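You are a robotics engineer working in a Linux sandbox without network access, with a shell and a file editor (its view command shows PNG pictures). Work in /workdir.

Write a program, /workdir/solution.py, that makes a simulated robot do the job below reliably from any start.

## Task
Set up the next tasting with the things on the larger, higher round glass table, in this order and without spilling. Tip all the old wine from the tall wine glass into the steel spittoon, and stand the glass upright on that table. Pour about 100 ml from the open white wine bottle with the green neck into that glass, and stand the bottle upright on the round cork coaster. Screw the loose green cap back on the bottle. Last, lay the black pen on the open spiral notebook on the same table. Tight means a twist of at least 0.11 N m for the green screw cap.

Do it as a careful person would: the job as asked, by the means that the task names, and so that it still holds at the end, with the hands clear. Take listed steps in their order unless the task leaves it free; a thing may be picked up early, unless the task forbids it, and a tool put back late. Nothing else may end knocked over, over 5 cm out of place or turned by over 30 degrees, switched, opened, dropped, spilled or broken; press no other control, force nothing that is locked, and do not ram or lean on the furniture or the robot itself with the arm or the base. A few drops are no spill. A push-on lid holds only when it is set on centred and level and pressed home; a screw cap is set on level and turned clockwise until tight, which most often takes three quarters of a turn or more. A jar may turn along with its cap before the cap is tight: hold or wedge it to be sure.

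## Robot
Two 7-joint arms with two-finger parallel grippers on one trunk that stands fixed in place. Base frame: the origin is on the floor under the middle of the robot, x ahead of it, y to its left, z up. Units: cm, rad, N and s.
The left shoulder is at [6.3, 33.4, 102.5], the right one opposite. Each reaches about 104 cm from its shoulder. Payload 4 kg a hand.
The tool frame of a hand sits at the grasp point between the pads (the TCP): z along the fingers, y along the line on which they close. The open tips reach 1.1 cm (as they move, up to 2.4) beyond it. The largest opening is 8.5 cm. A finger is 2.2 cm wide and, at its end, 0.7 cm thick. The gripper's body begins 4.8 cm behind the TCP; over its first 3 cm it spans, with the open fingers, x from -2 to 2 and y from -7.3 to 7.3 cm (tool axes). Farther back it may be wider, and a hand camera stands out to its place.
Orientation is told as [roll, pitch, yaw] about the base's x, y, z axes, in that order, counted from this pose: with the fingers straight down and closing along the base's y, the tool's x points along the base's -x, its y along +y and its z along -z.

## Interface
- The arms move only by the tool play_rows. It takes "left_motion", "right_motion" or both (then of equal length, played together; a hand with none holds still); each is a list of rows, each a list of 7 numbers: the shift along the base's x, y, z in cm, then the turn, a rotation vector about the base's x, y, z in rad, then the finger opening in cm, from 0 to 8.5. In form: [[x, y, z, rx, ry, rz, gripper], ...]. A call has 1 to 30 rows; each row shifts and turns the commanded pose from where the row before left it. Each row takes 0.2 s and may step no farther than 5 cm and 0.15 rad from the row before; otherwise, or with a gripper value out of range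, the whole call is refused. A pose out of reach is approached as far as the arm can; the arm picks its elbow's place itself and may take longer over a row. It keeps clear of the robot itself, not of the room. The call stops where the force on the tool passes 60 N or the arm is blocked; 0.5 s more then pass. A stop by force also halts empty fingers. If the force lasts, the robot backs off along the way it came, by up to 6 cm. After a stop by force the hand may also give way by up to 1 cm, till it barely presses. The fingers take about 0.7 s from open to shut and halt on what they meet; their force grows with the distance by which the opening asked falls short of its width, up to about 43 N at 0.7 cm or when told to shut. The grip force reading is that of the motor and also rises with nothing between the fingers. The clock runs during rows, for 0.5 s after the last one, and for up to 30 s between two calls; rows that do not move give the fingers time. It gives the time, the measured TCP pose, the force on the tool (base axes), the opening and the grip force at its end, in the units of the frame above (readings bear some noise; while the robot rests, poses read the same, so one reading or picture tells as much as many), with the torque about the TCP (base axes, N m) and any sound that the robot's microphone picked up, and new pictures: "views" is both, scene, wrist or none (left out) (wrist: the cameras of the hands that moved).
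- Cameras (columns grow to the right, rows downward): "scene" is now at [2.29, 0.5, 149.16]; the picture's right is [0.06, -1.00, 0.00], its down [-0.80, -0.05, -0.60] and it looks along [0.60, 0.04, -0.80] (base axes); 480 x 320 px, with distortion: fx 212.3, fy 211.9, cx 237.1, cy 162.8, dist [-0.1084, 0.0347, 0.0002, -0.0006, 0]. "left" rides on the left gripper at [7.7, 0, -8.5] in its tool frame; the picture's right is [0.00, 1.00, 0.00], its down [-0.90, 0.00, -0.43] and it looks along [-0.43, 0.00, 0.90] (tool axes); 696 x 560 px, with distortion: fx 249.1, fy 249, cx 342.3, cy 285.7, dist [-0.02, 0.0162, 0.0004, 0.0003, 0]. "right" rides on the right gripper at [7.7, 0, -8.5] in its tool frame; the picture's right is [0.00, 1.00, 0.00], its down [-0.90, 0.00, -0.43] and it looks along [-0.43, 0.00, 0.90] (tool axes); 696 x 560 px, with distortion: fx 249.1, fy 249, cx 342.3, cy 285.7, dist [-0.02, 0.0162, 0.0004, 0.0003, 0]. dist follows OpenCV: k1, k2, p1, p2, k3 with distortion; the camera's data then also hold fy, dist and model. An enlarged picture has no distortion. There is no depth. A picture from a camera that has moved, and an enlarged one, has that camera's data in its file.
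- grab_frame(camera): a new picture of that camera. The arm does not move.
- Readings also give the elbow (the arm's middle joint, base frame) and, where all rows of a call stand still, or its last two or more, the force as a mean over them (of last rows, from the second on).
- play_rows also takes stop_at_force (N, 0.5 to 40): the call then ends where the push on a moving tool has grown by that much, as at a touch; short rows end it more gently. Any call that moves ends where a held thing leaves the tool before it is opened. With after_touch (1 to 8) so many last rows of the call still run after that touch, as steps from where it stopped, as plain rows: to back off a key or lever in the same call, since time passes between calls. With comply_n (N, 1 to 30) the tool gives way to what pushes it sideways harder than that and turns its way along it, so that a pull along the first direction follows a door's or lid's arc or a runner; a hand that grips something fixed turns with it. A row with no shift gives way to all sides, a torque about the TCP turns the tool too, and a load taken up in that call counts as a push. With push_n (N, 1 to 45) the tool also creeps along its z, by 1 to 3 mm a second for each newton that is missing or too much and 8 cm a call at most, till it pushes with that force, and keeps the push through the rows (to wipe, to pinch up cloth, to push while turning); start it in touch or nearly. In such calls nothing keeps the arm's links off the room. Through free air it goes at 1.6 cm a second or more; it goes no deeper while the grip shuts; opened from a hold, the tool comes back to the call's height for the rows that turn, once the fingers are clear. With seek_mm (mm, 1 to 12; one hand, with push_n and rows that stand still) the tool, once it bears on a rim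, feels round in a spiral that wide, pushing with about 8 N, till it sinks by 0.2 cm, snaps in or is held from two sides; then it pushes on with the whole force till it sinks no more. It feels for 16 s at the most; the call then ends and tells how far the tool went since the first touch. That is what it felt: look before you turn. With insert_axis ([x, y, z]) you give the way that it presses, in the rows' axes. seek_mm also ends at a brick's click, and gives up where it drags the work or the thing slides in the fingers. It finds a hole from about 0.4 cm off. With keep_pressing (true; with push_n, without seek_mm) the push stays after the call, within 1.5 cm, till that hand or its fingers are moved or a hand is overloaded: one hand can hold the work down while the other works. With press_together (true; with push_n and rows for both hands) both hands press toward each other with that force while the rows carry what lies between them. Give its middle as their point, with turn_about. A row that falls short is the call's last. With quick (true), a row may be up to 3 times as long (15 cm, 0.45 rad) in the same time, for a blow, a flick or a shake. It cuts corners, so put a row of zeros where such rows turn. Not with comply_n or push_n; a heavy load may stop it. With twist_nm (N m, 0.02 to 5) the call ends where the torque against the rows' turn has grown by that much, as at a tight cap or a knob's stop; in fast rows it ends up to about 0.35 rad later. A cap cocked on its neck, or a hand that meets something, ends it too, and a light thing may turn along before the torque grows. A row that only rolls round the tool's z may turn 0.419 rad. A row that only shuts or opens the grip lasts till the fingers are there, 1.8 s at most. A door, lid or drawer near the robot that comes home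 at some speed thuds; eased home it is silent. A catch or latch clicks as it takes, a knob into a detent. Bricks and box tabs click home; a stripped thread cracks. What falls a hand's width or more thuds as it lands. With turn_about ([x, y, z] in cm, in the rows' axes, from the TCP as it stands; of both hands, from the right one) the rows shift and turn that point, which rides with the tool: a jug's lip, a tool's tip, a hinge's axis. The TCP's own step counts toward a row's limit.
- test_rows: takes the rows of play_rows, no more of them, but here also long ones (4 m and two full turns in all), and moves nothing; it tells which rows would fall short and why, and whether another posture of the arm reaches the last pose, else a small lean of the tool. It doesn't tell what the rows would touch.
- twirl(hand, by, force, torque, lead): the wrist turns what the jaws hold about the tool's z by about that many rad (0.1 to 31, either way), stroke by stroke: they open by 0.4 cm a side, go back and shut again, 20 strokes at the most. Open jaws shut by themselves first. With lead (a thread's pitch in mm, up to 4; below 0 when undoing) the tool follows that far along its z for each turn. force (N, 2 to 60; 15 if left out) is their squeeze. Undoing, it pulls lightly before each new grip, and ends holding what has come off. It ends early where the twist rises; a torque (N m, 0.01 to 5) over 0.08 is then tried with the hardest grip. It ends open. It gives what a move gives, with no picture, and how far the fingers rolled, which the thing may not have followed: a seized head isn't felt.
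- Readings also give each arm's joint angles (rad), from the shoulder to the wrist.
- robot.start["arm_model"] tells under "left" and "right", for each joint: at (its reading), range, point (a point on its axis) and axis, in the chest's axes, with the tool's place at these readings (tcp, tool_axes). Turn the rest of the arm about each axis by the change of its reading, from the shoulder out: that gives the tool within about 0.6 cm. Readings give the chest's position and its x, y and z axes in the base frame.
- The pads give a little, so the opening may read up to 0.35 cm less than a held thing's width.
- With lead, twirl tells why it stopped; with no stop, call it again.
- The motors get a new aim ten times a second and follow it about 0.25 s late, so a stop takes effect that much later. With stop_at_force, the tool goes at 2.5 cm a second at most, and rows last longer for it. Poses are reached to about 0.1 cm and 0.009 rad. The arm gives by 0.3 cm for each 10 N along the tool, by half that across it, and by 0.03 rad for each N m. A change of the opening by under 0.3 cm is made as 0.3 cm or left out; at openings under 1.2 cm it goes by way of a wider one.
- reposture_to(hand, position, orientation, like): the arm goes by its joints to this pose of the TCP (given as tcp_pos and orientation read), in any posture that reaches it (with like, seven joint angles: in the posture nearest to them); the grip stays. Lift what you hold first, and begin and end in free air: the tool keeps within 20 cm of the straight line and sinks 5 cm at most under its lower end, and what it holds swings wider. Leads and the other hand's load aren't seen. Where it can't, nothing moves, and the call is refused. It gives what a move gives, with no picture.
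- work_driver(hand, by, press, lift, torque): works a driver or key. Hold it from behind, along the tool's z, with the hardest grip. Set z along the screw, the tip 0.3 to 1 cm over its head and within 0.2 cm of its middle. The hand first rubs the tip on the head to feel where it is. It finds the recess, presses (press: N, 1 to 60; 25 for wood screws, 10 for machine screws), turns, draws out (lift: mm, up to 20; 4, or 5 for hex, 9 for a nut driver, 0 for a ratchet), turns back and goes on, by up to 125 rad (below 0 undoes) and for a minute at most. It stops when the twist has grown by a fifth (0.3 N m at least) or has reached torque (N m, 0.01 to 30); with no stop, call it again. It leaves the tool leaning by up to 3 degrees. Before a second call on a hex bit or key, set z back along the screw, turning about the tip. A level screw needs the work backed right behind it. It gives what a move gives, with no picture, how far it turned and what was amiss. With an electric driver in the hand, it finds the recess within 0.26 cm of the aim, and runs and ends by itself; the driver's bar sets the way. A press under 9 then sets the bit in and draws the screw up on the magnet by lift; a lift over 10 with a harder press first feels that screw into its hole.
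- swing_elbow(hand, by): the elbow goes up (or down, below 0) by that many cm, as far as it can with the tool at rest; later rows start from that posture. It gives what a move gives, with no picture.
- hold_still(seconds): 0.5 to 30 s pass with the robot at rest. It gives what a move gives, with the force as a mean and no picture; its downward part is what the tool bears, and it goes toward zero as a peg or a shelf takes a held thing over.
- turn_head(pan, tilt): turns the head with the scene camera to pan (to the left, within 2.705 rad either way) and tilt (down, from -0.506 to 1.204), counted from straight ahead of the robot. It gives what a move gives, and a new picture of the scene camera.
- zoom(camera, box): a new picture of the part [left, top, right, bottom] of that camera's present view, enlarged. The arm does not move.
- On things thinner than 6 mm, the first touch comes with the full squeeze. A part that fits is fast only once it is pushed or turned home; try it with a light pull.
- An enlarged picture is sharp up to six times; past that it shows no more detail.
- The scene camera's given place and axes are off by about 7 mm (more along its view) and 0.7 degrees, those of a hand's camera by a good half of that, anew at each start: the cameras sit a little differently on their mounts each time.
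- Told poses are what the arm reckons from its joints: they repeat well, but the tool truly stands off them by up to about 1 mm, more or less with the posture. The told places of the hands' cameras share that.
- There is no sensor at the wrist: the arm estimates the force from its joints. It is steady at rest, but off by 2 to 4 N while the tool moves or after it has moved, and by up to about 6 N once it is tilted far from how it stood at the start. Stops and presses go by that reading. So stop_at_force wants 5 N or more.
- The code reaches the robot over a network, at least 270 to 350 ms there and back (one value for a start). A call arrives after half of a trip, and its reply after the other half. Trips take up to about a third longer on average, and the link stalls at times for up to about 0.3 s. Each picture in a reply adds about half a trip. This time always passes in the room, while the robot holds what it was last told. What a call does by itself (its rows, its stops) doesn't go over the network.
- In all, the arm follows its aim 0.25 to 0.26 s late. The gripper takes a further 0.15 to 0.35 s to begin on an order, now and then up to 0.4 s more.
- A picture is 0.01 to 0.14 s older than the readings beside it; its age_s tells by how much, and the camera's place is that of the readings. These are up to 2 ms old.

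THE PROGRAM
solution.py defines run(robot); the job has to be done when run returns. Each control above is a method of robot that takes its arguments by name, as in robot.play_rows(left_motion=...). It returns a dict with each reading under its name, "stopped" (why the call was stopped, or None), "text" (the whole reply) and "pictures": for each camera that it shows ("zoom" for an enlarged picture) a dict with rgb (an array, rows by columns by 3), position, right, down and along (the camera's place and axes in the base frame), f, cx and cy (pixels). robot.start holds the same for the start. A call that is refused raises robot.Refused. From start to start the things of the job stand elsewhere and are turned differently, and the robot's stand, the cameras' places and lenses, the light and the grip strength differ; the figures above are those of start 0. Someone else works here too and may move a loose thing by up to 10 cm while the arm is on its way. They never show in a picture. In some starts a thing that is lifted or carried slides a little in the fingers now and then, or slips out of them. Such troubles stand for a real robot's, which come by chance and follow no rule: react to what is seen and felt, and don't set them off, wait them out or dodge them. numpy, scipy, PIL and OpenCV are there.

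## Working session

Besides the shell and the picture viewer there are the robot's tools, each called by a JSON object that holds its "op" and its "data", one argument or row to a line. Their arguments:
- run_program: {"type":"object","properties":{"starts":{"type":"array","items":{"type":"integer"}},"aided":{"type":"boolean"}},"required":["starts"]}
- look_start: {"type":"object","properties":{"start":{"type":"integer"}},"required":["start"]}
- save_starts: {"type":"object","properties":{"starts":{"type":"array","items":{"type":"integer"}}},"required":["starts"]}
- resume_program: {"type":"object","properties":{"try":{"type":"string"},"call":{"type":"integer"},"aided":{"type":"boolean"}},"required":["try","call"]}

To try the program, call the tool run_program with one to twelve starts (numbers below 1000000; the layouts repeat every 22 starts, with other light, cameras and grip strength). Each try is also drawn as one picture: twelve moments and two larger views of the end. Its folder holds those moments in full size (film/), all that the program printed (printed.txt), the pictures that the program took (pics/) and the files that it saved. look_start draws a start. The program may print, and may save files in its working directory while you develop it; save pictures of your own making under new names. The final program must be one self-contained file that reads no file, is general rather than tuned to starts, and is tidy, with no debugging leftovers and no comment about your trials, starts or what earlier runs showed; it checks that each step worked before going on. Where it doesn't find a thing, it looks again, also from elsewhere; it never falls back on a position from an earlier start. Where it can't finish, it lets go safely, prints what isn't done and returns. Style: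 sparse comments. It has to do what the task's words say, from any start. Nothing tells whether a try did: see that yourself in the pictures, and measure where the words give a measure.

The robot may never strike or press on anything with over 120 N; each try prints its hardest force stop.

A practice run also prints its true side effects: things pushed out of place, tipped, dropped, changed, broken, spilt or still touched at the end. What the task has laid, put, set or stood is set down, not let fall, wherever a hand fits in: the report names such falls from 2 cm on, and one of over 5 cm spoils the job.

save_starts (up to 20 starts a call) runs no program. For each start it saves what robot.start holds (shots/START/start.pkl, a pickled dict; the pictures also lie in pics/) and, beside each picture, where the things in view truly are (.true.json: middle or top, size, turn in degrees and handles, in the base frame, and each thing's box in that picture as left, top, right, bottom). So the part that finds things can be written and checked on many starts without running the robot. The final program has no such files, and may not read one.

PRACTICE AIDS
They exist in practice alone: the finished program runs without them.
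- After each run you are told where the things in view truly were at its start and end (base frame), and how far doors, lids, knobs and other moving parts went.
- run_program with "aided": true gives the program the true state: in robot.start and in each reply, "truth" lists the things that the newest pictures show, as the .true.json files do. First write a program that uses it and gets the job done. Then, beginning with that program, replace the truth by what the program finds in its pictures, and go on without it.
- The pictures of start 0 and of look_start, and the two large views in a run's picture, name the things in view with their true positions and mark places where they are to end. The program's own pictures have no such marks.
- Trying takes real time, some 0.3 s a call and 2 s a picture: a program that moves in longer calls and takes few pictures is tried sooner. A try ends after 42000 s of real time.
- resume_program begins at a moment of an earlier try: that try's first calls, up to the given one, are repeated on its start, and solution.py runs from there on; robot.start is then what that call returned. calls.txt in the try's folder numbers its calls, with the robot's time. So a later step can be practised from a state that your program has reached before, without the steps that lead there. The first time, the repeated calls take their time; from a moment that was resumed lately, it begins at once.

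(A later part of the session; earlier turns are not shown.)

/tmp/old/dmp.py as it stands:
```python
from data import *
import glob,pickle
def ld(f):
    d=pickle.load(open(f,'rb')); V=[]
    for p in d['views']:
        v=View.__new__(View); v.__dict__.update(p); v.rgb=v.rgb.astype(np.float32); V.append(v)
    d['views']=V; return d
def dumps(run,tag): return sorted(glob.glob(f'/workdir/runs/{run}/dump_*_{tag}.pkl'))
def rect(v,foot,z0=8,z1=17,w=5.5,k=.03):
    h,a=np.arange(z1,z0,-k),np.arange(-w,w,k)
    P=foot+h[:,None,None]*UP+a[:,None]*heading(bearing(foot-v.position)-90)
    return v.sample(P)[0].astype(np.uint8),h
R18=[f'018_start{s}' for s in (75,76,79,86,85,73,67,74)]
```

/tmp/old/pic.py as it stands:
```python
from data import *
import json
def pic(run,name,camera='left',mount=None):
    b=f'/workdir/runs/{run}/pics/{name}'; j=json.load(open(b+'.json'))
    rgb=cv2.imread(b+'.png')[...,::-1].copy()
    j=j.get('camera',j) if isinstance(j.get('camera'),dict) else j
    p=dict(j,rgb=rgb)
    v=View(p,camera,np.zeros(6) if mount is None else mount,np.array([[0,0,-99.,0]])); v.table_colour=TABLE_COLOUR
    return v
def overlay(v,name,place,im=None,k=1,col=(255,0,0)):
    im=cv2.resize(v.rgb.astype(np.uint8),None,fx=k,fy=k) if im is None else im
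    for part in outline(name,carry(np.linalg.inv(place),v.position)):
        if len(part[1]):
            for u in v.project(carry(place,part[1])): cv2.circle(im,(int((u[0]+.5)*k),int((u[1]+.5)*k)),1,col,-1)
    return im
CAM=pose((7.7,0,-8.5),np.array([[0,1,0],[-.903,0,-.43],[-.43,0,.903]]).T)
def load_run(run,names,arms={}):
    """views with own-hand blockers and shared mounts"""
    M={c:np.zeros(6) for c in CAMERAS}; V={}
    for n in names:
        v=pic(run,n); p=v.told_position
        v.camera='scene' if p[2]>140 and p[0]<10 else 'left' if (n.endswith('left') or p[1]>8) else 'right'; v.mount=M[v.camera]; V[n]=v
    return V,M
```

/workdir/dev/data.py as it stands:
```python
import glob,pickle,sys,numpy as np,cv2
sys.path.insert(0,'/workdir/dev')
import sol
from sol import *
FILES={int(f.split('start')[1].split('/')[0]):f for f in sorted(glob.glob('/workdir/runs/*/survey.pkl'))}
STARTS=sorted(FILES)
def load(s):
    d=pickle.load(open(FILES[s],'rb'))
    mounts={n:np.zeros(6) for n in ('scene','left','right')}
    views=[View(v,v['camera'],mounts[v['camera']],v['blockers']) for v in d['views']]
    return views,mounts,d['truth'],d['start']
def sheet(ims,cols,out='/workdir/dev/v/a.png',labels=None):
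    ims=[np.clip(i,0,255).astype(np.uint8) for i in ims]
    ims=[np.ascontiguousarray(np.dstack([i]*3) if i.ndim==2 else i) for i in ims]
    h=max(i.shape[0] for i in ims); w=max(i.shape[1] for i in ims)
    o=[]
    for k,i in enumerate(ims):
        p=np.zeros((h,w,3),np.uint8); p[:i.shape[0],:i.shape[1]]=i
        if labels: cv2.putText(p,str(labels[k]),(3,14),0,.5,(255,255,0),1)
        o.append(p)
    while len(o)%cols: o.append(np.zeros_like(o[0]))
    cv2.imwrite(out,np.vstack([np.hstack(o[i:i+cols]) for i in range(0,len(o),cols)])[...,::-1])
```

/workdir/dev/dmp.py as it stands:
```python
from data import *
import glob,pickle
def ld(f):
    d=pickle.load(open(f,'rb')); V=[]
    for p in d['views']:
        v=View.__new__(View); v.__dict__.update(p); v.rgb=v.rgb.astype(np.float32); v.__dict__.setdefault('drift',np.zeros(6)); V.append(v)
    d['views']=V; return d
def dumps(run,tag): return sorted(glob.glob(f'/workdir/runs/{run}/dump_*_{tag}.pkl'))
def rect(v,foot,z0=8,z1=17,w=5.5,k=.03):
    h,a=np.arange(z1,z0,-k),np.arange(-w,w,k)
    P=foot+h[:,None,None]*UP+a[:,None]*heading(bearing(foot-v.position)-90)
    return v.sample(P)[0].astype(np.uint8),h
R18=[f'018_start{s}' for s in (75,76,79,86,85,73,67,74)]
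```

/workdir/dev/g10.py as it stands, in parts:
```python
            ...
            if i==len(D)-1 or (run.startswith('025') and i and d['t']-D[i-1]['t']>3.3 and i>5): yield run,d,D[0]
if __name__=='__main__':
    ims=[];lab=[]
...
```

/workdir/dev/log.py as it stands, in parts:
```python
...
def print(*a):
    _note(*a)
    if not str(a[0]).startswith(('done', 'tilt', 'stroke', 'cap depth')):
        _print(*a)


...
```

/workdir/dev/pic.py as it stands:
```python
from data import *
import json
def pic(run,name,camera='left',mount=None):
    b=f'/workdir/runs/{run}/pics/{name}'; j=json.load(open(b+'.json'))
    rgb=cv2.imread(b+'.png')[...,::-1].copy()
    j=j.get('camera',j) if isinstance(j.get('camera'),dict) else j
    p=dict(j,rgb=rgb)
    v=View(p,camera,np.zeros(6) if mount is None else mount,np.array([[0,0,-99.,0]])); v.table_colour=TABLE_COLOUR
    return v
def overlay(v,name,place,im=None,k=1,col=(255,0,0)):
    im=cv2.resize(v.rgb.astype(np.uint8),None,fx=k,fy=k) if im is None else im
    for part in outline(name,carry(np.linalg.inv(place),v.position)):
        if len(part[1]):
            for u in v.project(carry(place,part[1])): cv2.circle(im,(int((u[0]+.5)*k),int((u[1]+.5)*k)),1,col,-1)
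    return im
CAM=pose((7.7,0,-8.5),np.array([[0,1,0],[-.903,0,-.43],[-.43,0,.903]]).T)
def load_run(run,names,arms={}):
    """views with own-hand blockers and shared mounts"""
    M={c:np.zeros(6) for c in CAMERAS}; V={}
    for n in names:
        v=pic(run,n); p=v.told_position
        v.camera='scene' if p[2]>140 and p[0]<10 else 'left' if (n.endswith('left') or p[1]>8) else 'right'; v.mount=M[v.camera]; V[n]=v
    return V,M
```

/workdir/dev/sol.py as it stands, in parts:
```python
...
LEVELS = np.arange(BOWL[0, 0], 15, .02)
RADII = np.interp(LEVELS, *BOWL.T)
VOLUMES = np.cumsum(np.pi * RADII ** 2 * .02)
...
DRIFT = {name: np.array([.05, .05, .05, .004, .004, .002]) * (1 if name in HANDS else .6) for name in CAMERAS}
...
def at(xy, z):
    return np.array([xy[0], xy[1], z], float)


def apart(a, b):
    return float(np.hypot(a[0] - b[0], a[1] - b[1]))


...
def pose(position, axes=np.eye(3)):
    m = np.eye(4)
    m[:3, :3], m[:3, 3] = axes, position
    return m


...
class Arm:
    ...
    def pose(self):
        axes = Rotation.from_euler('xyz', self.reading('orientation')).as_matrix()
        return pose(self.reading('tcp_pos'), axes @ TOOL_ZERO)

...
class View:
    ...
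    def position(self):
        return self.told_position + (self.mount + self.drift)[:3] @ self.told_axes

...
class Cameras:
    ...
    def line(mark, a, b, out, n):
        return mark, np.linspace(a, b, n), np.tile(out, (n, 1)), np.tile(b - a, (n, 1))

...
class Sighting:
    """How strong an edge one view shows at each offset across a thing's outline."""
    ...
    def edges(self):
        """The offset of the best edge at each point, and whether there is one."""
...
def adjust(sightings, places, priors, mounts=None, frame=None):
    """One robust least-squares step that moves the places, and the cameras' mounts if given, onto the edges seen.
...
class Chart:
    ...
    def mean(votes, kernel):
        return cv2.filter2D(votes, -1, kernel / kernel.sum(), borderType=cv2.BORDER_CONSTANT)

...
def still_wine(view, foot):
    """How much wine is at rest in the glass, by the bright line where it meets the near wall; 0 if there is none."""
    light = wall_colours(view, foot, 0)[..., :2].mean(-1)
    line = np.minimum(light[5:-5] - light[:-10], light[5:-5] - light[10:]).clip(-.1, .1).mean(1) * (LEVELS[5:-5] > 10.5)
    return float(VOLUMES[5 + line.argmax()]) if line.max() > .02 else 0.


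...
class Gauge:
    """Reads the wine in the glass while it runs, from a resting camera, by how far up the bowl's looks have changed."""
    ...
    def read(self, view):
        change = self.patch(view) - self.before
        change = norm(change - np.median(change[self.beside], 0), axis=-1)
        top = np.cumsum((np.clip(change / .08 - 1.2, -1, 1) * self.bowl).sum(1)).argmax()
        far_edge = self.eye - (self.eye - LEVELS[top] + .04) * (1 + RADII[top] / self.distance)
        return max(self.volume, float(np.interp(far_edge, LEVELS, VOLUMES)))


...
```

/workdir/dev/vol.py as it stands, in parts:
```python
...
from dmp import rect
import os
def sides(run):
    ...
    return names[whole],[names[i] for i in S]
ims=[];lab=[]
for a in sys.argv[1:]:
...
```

View /workdir/dev/v/a.png

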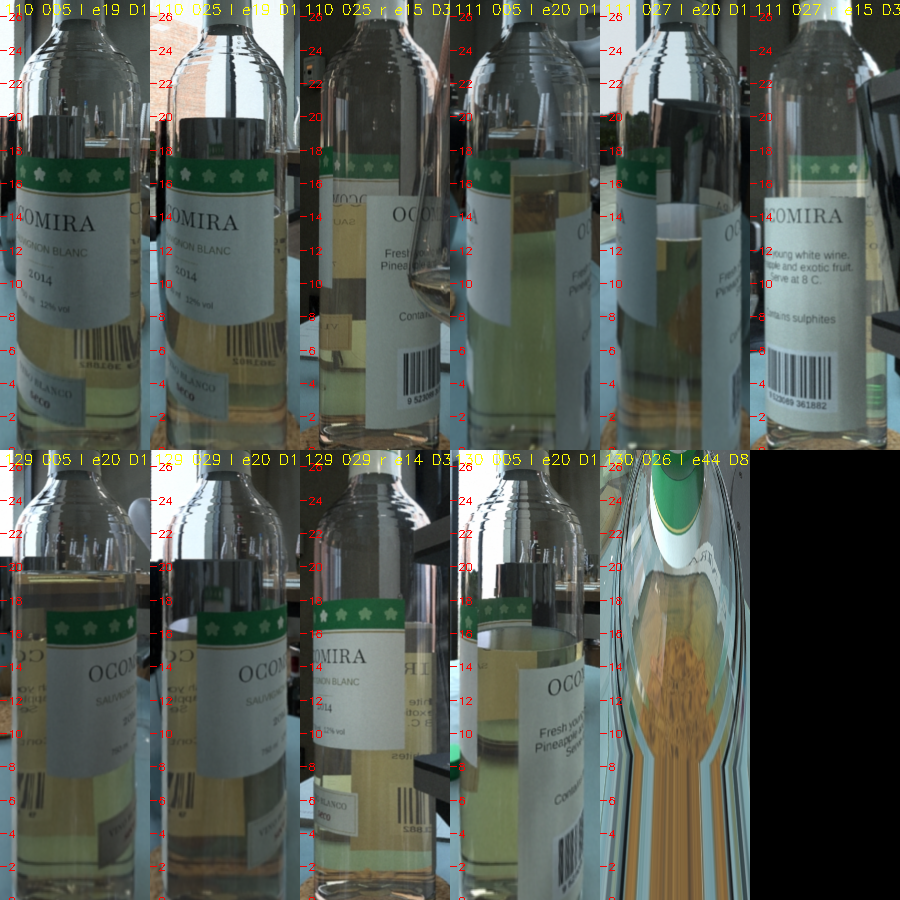

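{"op": "run_program", "data": {
  "starts": [136,137,138,139,140,141]
}}

```text
start 136: the program ran to its end; ended at 393 s after 234 calls; force stops 0; side effects: none; picture: runs/027_start136/film.png
truly, at the start (base frame, cm): wine glass middle [45.8, -4.8, 77.4], turned 157.0 degrees; steel spittoon middle [60.0, 1.0, 76.4], turned -90.0 degrees; high glass table top [60.0, 10.0, 66.0], turned -90.0 degrees; white wine bottle middle [50.0, 24.8, 81.7], turned -156.0 degrees; coaster middle [45.0, 10.3, 66.3], turned -127.0 degrees; black ballpoint pen middle [59.0, -9.6, 66.6], turned -44.0 degrees; open spiral notebook middle [79.4, 17.0, 66.6], turned 95.0 degrees
truly, at the end (base frame, cm): wine glass middle [42.1, -2.1, 77.4], turned 165.0 degrees; steel spittoon middle [60.0, 1.0, 76.4], turned -90.0 degrees; white wine bottle middle [44.9, 9.3, 82.3], turned 153.0 degrees; coaster middle [45.0, 10.2, 66.3], turned -129.0 degrees; black ballpoint pen middle [80.5, 14.1, 67.5], turned -97.0 degrees; open spiral notebook middle [79.4, 17.0, 66.6], turned 95.0 degrees; green screw cap middle [44.9, 9.3, 97.4], turned -80.0 degrees
truly, parts that move: open spiral notebook cover turns from 180 (shut) to 0 (open) degrees: 0 at the start, 0 to 0 on the way, 0 at the end; black leather lounge chair turns from 0 (shut) to 360 (open) degrees: -0 at the start, -0 to -0 on the way, -0 at the end
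The tasting is set up, with about 98 ml in the glass.

start 137: the program ran to its end; ended at 379 s after 223 calls; force stops 0; side effects: none; picture: runs/027_start137/film.png
truly, at the start (base frame, cm): wine glass middle [47.0, -17.0, 77.4], turned -90.0 degrees; steel spittoon middle [55.0, -9.0, 76.4], turned -90.0 degrees; high glass table top [55.0, 0.0, 66.0], turned -90.0 degrees; white wine bottle middle [42.0, 15.0, 81.7], turned -90.0 degrees; coaster middle [36.0, 0.0, 66.3], turned -90.0 degrees; black ballpoint pen middle [64.3, -17.0, 66.6], turned 0.0 degrees; open spiral notebook middle [73.6, 10.2, 66.6], turned 117.0 degrees
truly, at the end (base frame, cm): wine glass middle [37.3, -12.1, 77.4], turned -76.0 degrees; steel spittoon middle [55.0, -9.0, 76.4], turned -90.0 degrees; high glass table top [55.0, 0.0, 66.0], turned -90.0 degrees; white wine bottle middle [36.2, -0.3, 82.3], turned -143.0 degrees; coaster middle [36.0, 0.0, 66.3], turned -91.0 degrees; black ballpoint pen middle [75.9, 11.0, 67.5], turned -33.0 degrees; open spiral notebook middle [73.6, 10.2, 66.6], turned 117.0 degrees; green screw cap middle [36.2, -0.3, 97.4], turned -70.0 degrees
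truly, parts that move: open spiral notebook cover turns from 180 (shut) to 0 (open) degrees: -0 at the start, -0 to -0 on the way, -0 at the end; black leather lounge chair turns from 0 (shut) to 360 (open) degrees: -0 at the start, -0 to -0 on the way, -0 at the end
The tasting is set up, with about 100 ml in the glass.

start 138: the program ran to its end; ended at 372 s after 226 calls; force stops 0; side effects: none; picture: runs/027_start138/film.png
truly, at the start (base frame, cm): wine glass middle [50.7, -18.4, 77.4], turned 144.0 degrees; steel spittoon middle [65.0, -14.0, 76.4], turned -90.0 degrees; high glass table top [65.0, -5.0, 66.0], turned -90.0 degrees; white wine bottle middle [52.6, 8.4, 81.7], turned 125.0 degrees; coaster middle [51.8, -4.6, 66.3], turned -167.0 degrees; black ballpoint pen middle [73.4, -22.3, 66.5], turned 131.0 degrees; open spiral notebook middle [83.6, 5.2, 66.6], turned 117.0 degrees
truly, at the end (base frame, cm): wine glass middle [47.1, -17.3, 77.4], turned 165.0 degrees; steel spittoon middle [65.0, -14.0, 76.4], turned -90.0 degrees; high glass table top [65.0, -5.0, 66.0], turned -90.0 degrees; white wine bottle middle [51.8, -5.0, 82.3], turned 90.0 degrees; coaster middle [51.9, -4.7, 66.3], turned -168.0 degrees; black ballpoint pen middle [87.7, 4.2, 67.4], turned 129.0 degrees; open spiral notebook middle [83.6, 5.2, 66.6], turned 117.0 degrees; green screw cap middle [51.8, -5.0, 97.4], turned -70.0 degrees; mineral water bottle middle [59.1, 47.2, 71.6], turned -92.0 degrees
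truly, parts that move: open spiral notebook cover turns from 180 (shut) to 0 (open) degrees: -0 at the start, -0 to -0 on the way, 0 at the end; black leather lounge chair turns from 0 (shut) to 360 (open) degrees: -0 at the start, -0 to -0 on the way, -0 at the end
The tasting is set up, with about 105 ml in the glass.

start 139: the program ran to its end; ended at 430 s after 266 calls; force stops 0; side effects: none; picture: runs/027_start139/film.png
truly, at the start (base frame, cm): wine glass middle [43.0, -7.9, 77.4], turned 141.0 degrees; steel spittoon middle [60.7, -1.9, 77.2], turned -89.0 degrees; high glass table top [60.0, 5.0, 66.0], turned -90.0 degrees; white wine bottle middle [45.9, 17.3, 81.7], turned -122.0 degrees; coaster middle [41.0, 5.0, 66.3], turned -90.0 degrees; black ballpoint pen middle [58.6, -9.2, 66.6], turned -10.0 degrees; open spiral notebook middle [75.7, 9.5, 66.6], turned 116.0 degrees
truly, at the end (base frame, cm): wine glass middle [46.9, -8.7, 77.4], turned 150.0 degrees; steel spittoon middle [61.3, -1.7, 76.4], turned -88.0 degrees; high glass table top [60.0, 5.0, 66.0], turned -90.0 degrees; white wine bottle middle [40.9, 5.1, 82.3], turned -170.0 degrees; coaster middle [41.0, 5.0, 66.3], turned -92.0 degrees; black ballpoint pen middle [78.4, 7.7, 67.5], turned -54.0 degrees; open spiral notebook middle [75.7, 9.5, 66.6], turned 116.0 degrees; green screw cap middle [40.9, 5.1, 97.4], turned -66.0 degrees
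truly, parts that move: open spiral notebook cover turns from 180 (shut) to 0 (open) degrees: 0 at the start, 0 to 0 on the way, 0 at the end; black leather lounge chair turns from 0 (shut) to 360 (open) degrees: -0 at the start, -0 to -0 on the way, -0 at the end
The tasting is set up, with about 101 ml in the glass.

start 140: the program ran to its end; ended at 406 s after 237 calls; force stops 0; side effects: none; picture: runs/027_start140/film.png
truly, at the start (base frame, cm): wine glass middle [36.6, -12.6, 77.4], turned -60.0 degrees; steel spittoon middle [50.0, -9.0, 76.4], turned -90.0 degrees; high glass table top [50.0, 0.0, 66.0], turned -90.0 degrees; white wine bottle middle [40.1, 14.0, 81.7], turned 108.0 degrees; coaster middle [39.3, 1.7, 66.3], turned 159.0 degrees; black ballpoint pen middle [57.5, -19.5, 66.6], turned -119.0 degrees; open spiral notebook middle [68.3, 7.9, 66.6], turned -153.0 degrees
truly, at the end (base frame, cm): wine glass middle [31.1, -10.2, 77.4], turned -63.0 degrees; steel spittoon middle [50.0, -9.0, 76.4], turned -90.0 degrees; high glass table top [50.0, 0.0, 66.0], turned -90.0 degrees; white wine bottle middle [39.7, 1.6, 82.3], turned -7.0 degrees; coaster middle [39.4, 1.7, 66.3], turned 158.0 degrees; black ballpoint pen middle [68.6, 7.3, 67.5], turned 178.0 degrees; open spiral notebook middle [68.3, 7.9, 66.6], turned -153.0 degrees; green screw cap middle [39.7, 1.6, 97.4], turned -79.0 degrees
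truly, parts that move: open spiral notebook cover turns from 180 (shut) to 0 (open) degrees: -3 at the start, -3 to -3 on the way, -3 at the end; black leather lounge chair turns from 0 (shut) to 360 (open) degrees: -0 at the start, -0 to -0 on the way, -0 at the end
The tasting is set up, with about 106 ml in the glass.

start 141: the program ran to its end; ended at 376 s after 228 calls; force stops 0; side effects: none; picture: runs/027_start141/film.png
truly, at the start (base frame, cm): wine glass middle [42.0, -12.0, 77.4], turned -90.0 degrees; steel spittoon middle [50.0, -4.0, 76.4], turned -90.0 degrees; high glass table top [50.0, 5.0, 66.0], turned -90.0 degrees; white wine bottle middle [39.0, 24.5, 81.7], turned 118.0 degrees; coaster middle [31.0, 7.0, 66.3], turned -10.0 degrees; black ballpoint pen middle [62.5, -10.1, 66.6], turned -20.0 degrees; open spiral notebook middle [68.6, 15.2, 66.6], turned 117.0 degrees
truly, at the end (base frame, cm): wine glass middle [31.1, -5.4, 77.4], turned -60.0 degrees; steel spittoon middle [50.0, -4.0, 76.4], turned -90.0 degrees; high glass table top [50.0, 5.0, 66.0], turned -90.0 degrees; white wine bottle middle [31.1, 6.6, 82.3], turned 7.0 degrees; coaster middle [31.0, 6.9, 66.3], turned -12.0 degrees; black ballpoint pen middle [68.8, 14.6, 67.5], turned -72.0 degrees; open spiral notebook middle [68.6, 15.2, 66.6], turned 117.0 degrees; green screw cap middle [31.1, 6.6, 97.4], turned -63.0 degrees
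truly, parts that move: open spiral notebook cover turns from 180 (shut) to 0 (open) degrees: -0 at the start, -0 to -0 on the way, -0 at the end; black leather lounge chair turns from 0 (shut) to 360 (open) degrees: -0 at the start, -0 to -0 on the way, -0 at the end
The tasting is set up, with about 118 ml in the glass.
```

```bash
cd /workdir; cp solution.py dev/solution_027.py; cd dev; python3 vol.py 027_start136:42.1,-2.1 027_start137:37.3,-12.1 027_start138:47.1,-17.3 027_start139:46.9,-8.7 027_start140:31.1,-10.2 027_start141:31.1,-5.4; cat ../runs/027_start141/calls.txt | sed -n 95,175p | tr '\n' ';'
```

```text
027_start136 107_zoom 113_zoom 155_zoom fit 0.69 line 97 gauge 85 faint 92
027_start137 111_zoom 117_zoom 159_zoom fit 0.62 line 95 gauge 90 faint 92
027_start138 107_zoom 113_zoom 159_zoom fit 0.71 line 104 gauge 101 faint 103
027_start139 107_zoom 113_zoom 153_zoom fit 0.71 line 99 gauge 93 faint 98
027_start140 108_zoom 114_zoom 161_zoom fit 0.62 line 0 gauge 127 faint 125
027_start141 107_zoom 113_zoom 161_zoom fit 0.72 line 0 gauge 119 faint 118
95 167.9 s zoom;96 169.1 s play_rows;97 169.4 s zoom;98 170.6 s play_rows;99 170.9 s zoom;100 172.3 s play_rows;101 172.6 s zoom;102 173.8 s play_rows;103 174.1 s zoom;104 175.3 s play_rows;105 175.6 s zoom;106 176.8 s play_rows;107 177.2 s zoom;108 179.1 s play_rows;109 179.4 s zoom;110 181.0 s play_rows;111 181.3 s zoom;112 182.5 s play_rows;113 182.8 s zoom;114 184.0 s play_rows;115 184.3 s zoom;116 185.5 s play_rows;117 185.8 s zoom;118 187.0 s play_rows;119 187.3 s zoom;120 190.1 s play_rows;121 191.9 s hold_still;122 192.2 s zoom;123 193.6 s play_rows;124 194.6 s play_rows;125 194.9 s zoom;126 196.1 s play_rows;127 196.4 s zoom;128 197.6 s play_rows;129 197.9 s zoom;130 199.1 s play_rows;131 199.4 s zoom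;132 200.6 s play_rows;133 200.9 s zoom;134 202.2 s play_rows;135 202.5 s zoom;136 203.9 s play_rows;137 205.7 s hold_still;138 206.0 s zoom;139 211.6 s play_rows;140 211.9 s zoom;141 212.4 s grab_frame;142 212.9 s grab_frame;143 213.8 s test_rows;144 219.0 s play_rows;145 219.3 s zoom;146 219.8 s grab_frame;147 220.3 s grab_frame;148 220.9 s zoom;149 221.4 s zoom;150 225.4 s play_rows;151 227.0 s play_rows;152 229.0 s play_rows;153 229.3 s zoom;154 229.8 s zoom;155 230.3 s zoom;156 230.8 s test_rows;157 234.2 s play_rows;158 237.8 s play_rows;159 242.9 s reposture_to;160 248.5 s reposture_to;161 251.3 s play_rows;162 255.4 s play_rows;163 260.7 s reposture_to;164 266.1 s reposture_to;165 269.0 s play_rows;166 269.3 s zoom;167 269.8 s zoom;168 270.3 s zoom;169 271.0 s test_rows;170 274.6 s play_rows;171 274.9 s zoom;172 275.4 s grab_frame;173 275.9 s zoom;174 276.6 s zoom;175 277.1 s zoom;
```

View /workdir/dev/v/a.png

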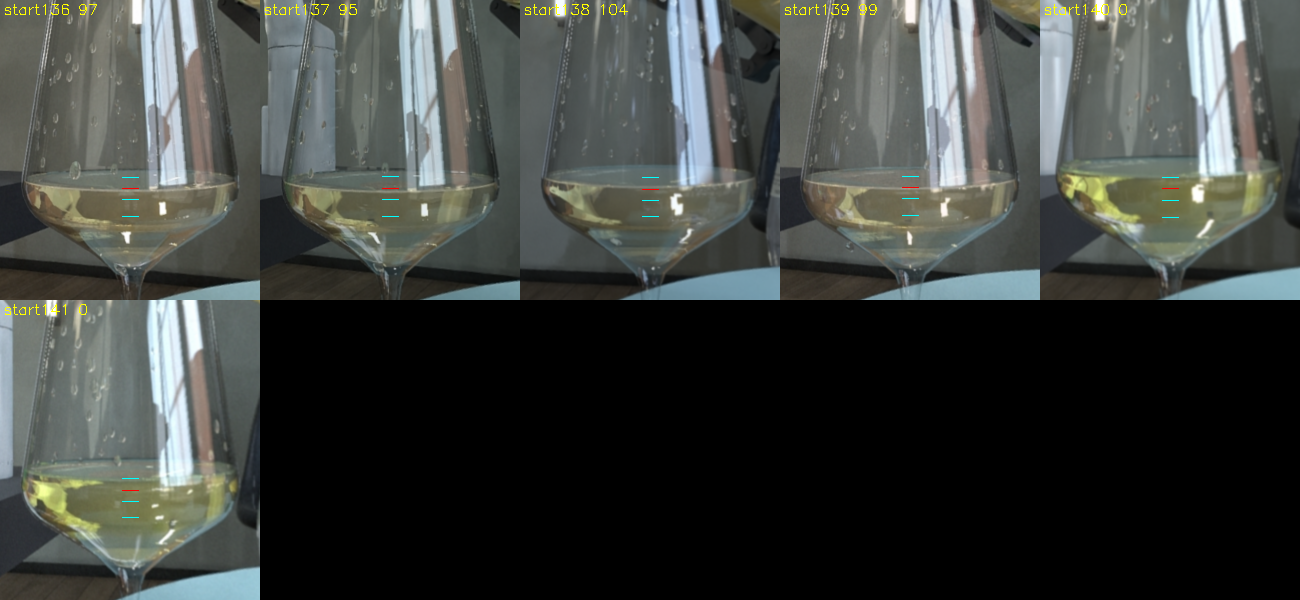

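```bash
cd /workdir/dev && cat > seq.py <<'E'
# usage: seq.py run:x,y [n]  the last n side views of the pour
from pic import *
from dmp import rect
import os
exec(open('vol.py').read().split('ims=[];lab=[]')[0].split('import os')[1])
def setup(a):
    run,xy=a.split(':'); foot=at([float(t) for t in xy.split(',')],66)
    W,S=sides(run); w=pic(run,W,'right')
    best=None; sol.DRIFT['right']=np.array([.3,.3,.5,.008,.008,.008])
    for dx,dy in product((-.4,0,.4),repeat=2):
        w.drift[:]=(dx,dy,0,0,0,0)
        P={'glass':pose(foot)}; pr={'glass':(P['glass'],(.03,.03,0,0,0,0))}
        for reach in (1,.6,.4,.3,.2,.2): adjust([Sighting(w,'glass',P['glass'],reach,())],P,pr)
        o,f=Sighting(w,'glass',P['glass'],.5,()).edges(); sc=np.mean(f&(abs(o)<.1))
        if best is None or sc>best[0]: best=sc,P['glass'],w.drift.copy()
    V=[pic(run,s,'right') for s in S]
    for v in V: v.drift=best[2]
    w.drift=best[2]
    return run,S,V,best[1][:3,3],w
def marked(v,foot,z0=8,z1=17,k=.04):
    im,h=rect(v,foot,z0,z1,5.2,k); im=im.copy(); D=apart(v.position,foot); e=v.position[2]-foot[2]; c=int(5.2/k)
    for vol in (50,80,100,120):
        L=np.interp(vol,VOLUMES,LEVELS); r=np.interp(L,LEVELS,RADII); z=e-(e-L)*D/(D-r); y=int((z1-z)/k)
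        cv2.line(im,(c-8,y),(c+8,y),(255,0,0) if vol==100 else (0,255,255),1)
    return im
if __name__=='__main__':
    ims=[];lab=[]
    for a in sys.argv[1:]:
        run,S,V,foot,w=setup(a); G=Gauge(V[0],foot,0.)
        for s,v in list(zip(S,V))[-15:]:
            ims.append(marked(v,foot)); lab.append(f'{run[-3:]} {s[:3]} g{G.read(v):.0f} l{still_wine(v,foot):.0f}')
    sheet(ims,5,labels=lab)
E
python3 seq.py 027_start140:31.1,-10.2 027_start141:31.1,-5.4; sed -n 95,150p ../runs/027_start140/calls.txt | tr '\n' ';'
```

```text
95 170.8 s zoom;96 172.2 s play_rows;97 172.5 s zoom;98 173.8 s play_rows;99 174.2 s zoom;100 176.2 s play_rows;101 176.6 s zoom;102 177.8 s play_rows;103 178.1 s zoom;104 179.5 s play_rows;105 179.8 s zoom;106 181.1 s play_rows;107 181.5 s zoom;108 182.8 s play_rows;109 183.1 s zoom;110 184.4 s play_rows;111 184.8 s zoom;112 186.1 s play_rows;113 186.4 s zoom;114 187.7 s play_rows;115 188.2 s zoom;116 189.4 s play_rows;117 189.8 s zoom;118 191.4 s play_rows;119 191.8 s zoom;120 193.0 s play_rows;121 193.4 s zoom;122 196.1 s play_rows;123 198.0 s hold_still;124 198.3 s zoom;125 199.6 s play_rows;126 200.6 s play_rows;127 201.0 s zoom;128 202.7 s play_rows;129 204.5 s hold_still;130 204.8 s zoom;131 206.1 s play_rows;132 207.3 s play_rows;133 207.7 s zoom;134 209.1 s play_rows;135 211.0 s hold_still;136 211.4 s zoom;137 216.6 s play_rows;138 217.0 s zoom;139 217.4 s grab_frame;140 218.0 s grab_frame;141 218.9 s test_rows;142 220.9 s play_rows;143 221.3 s zoom;144 222.0 s grab_frame;145 222.5 s grab_frame;146 223.2 s zoom;147 223.8 s zoom;148 227.9 s play_rows;149 229.9 s play_rows;150 232.0 s play_rows;
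```

View /workdir/dev/v/a.png

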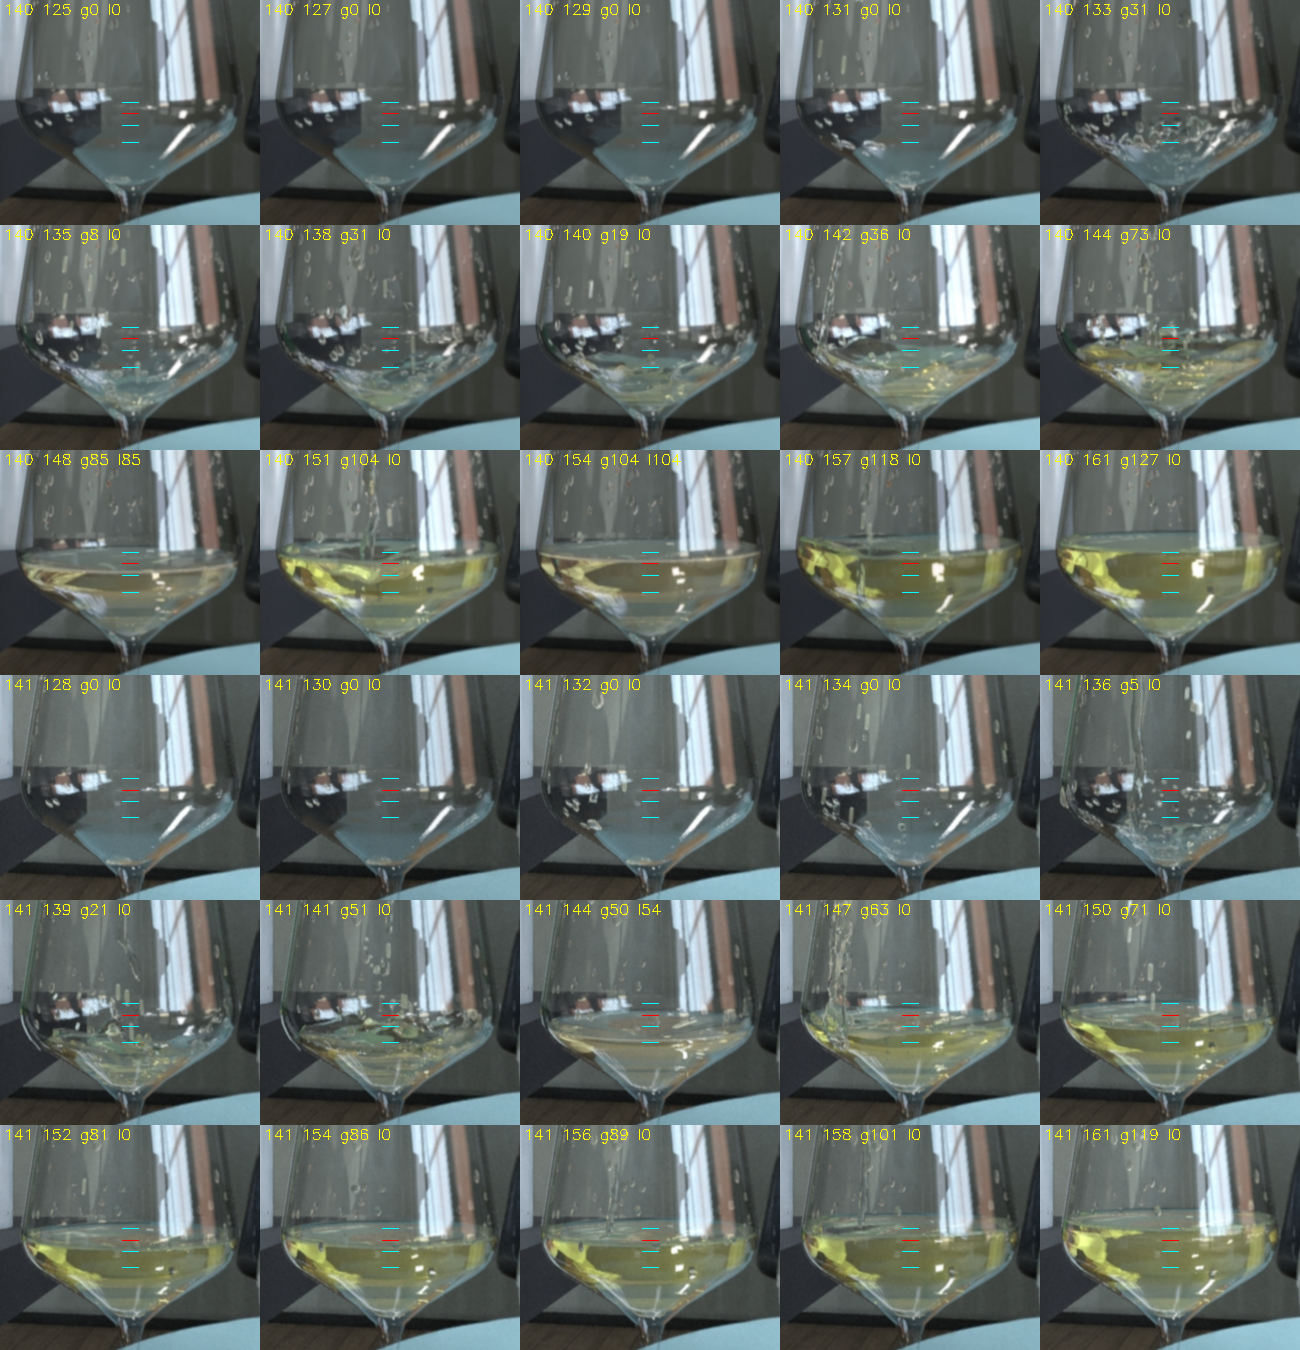

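```bash
cd /workdir/dev && sed -n 28,80p src/35_fit.py; cat > g13.py <<'E'
from seq import *
R=['026_start132:48.5,-19','026_start133:39.2,-6.1','026_start134:48.5,-9','026_start135:50.2,-10.5','027_start136:42.1,-2.1','027_start137:37.3,-12.1','027_start138:47.1,-17.3','027_start139:46.9,-8.7','027_start140:31.1,-10.2','027_start141:31.1,-5.4']
if __name__=='__main__':
    ims=[];lab=[]
    for a in (R[1],R[7],R[8],R[9]):
        run,S,V,foot,w=setup(a); print(run,w.drift.round(3))
        im=overlay(w,'glass',pose(foot),k=1.5); ims.append(im[:,:]); lab.append(run)
    sheet(ims,2,labels=lab)
E
python3 g13.py
```

```text
def outline(name, eye):
    """A thing's edges as seen from eye, in its own frame. Each part: its mark, points, outward directions, tangents."""
    def ring(mark, r, z, n, side=0):
        """A level circle, or only its near (1) or far (-1) part, where it bounds a wall."""
        out = heading(np.arange(n) * 360 / n)
        out = out[side * (out @ eye - r) >= 0]
        return mark, r * out + z * UP, out - side * UP / 2, np.cross(UP, out)

    def walls(mark, r0, z0, r1, z1, n):
        r, z = np.tile(np.linspace((r0, z0), (r1, z1), n), (2, 1)).T
        slope = (r1 - r0) / (z1 - z0)
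        cosine = (r - slope * (z - eye[2])) / np.hypot(*eye[:2])
        out = heading(bearing(eye) + np.repeat([-1, 1], n) * np.degrees(np.arccos(cosine.clip(-1, 1))))
        keep = abs(cosine) < .9
        return mark, (r[:, None] * out + z[:, None] * UP)[keep], out[keep], (slope * out + UP)[keep]

    def line(mark, a, b, out, n):
        return mark, np.linspace(a, b, n), np.tile(out, (n, 1)), np.tile(b - a, (n, 1))

    if name == 'fingers':
        edges = [(bright, (1.1, 4.42, -2.4), (1.1, 4.42, .3), (0, -1, 0)),
                 (bright, (1.1, 4.93, -2.4), (1.1, 4.93, -.6), (0, 1, 0)),
                 (None, (1.1, 4.55, -2.67), (1.1, 4.85, -2.67), -UP),
                 (None, (-1.08, 4.25, -2.2), (-1.08, 4.25, .3), (-1, 0, 0)),
                 (None, (-.5, 4.25, 1.05), (.5, 4.25, 1.05), UP)]
        return [line(mark, *np.multiply(points, (1, side, 1)), 8) for mark, *points in edges for side in (-1, 1)]
    if name == 'table':
        return [ring(bright, TABLE_R, 0, 90, -1), ring(bright, TABLE_R, -.4, 90, 1)]
    if name == 'coaster':
        return [ring(orange, COASTER_R - .04, COASTER_H, 40)]
    if name == 'cap':
        return [ring(green, CAP_R - .06, CAP_H - .05, 20, -1), ring(green, CAP_R - .06, 0, 20, 1),
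                walls(green, CAP_R, .3, CAP_R, CAP_H - .3, 4)]
    if name == 'bottle' and np.hypot(*eye[:2]) < 11 and eye[2] > BOTTLE_H:
        return [ring(green, NECK_R, SLEEVE[0], 60, 1), ring(lambda t: -green(t), MOUTH_R, SLEEVE[1], 60, 1)]
    if name == 'bottle':
        return [ring(green, NECK_R, SLEEVE[0], 24, 1), walls(green, NECK_R, SLEEVE[0] + .4, NECK_R, SLEEVE[1] - .4, 12),
                walls(None, BOTTLE_R, 2, BOTTLE_R, 19, 10)]
    if name == 'spittoon':
        return [ring(black, 5.92, SPITTOON_H, 48, -1), ring(black, 5.98, SPITTOON_H + .1, 48, 1),
                ring(None, SPITTOON_FOOT_R, 0, 30, 1), walls(None, 5.53, 1, 6.09, 7.5, 8),
                walls(None, 6.14, 8.5, 6.28, 19, 8)]
    if name == 'glass':
        return [ring(None, FOOT_R, .15, 36), ring(None, RIM_R - .04, GLASS_H, 20), ring(None, 4.2, 12.35, 24, 1),
                walls(None, 4.11, 14, 2.85, GLASS_H - .6, 12), walls(None, .32, 2.5, .32, 7.5, 8)]
    if name == 'pen':
        side, half = unit(np.cross([1, 0, 0], eye - PEN_R * UP)), np.array([.35 * PEN_LENGTH, 0, 0])
        return [line(dark, PEN_R * (UP + out) - half, PEN_R * (UP + out) + half, out, 14) for out in (-side, side)]
    corners = np.array([(1, 1, 2), (-1, 1, 2), (-1, -1, 2), (1, -1, 2)]) * (*BOOK_SIZE, PAGE_H) / 2
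    return [line(bright, .95 * a + .05 * b, .05 * a + .95 * b, (a + b) * (1, 1, 0), 14)
            for a, b in zip(corners, np.roll(corners, -1, 0))]


026_start133 [ 0.268 -0.065 -0.101  0.001 -0.002 -0.003]
027_start139 [ 0.085  0.09  -0.979  0.001  0.001  0.003]
027_start140 [-0.02   0.065  0.328 -0.002  0.006 -0.003]
027_start141 [ 0.302 -0.019 -0.134  0.001  0.002  0.002]
```

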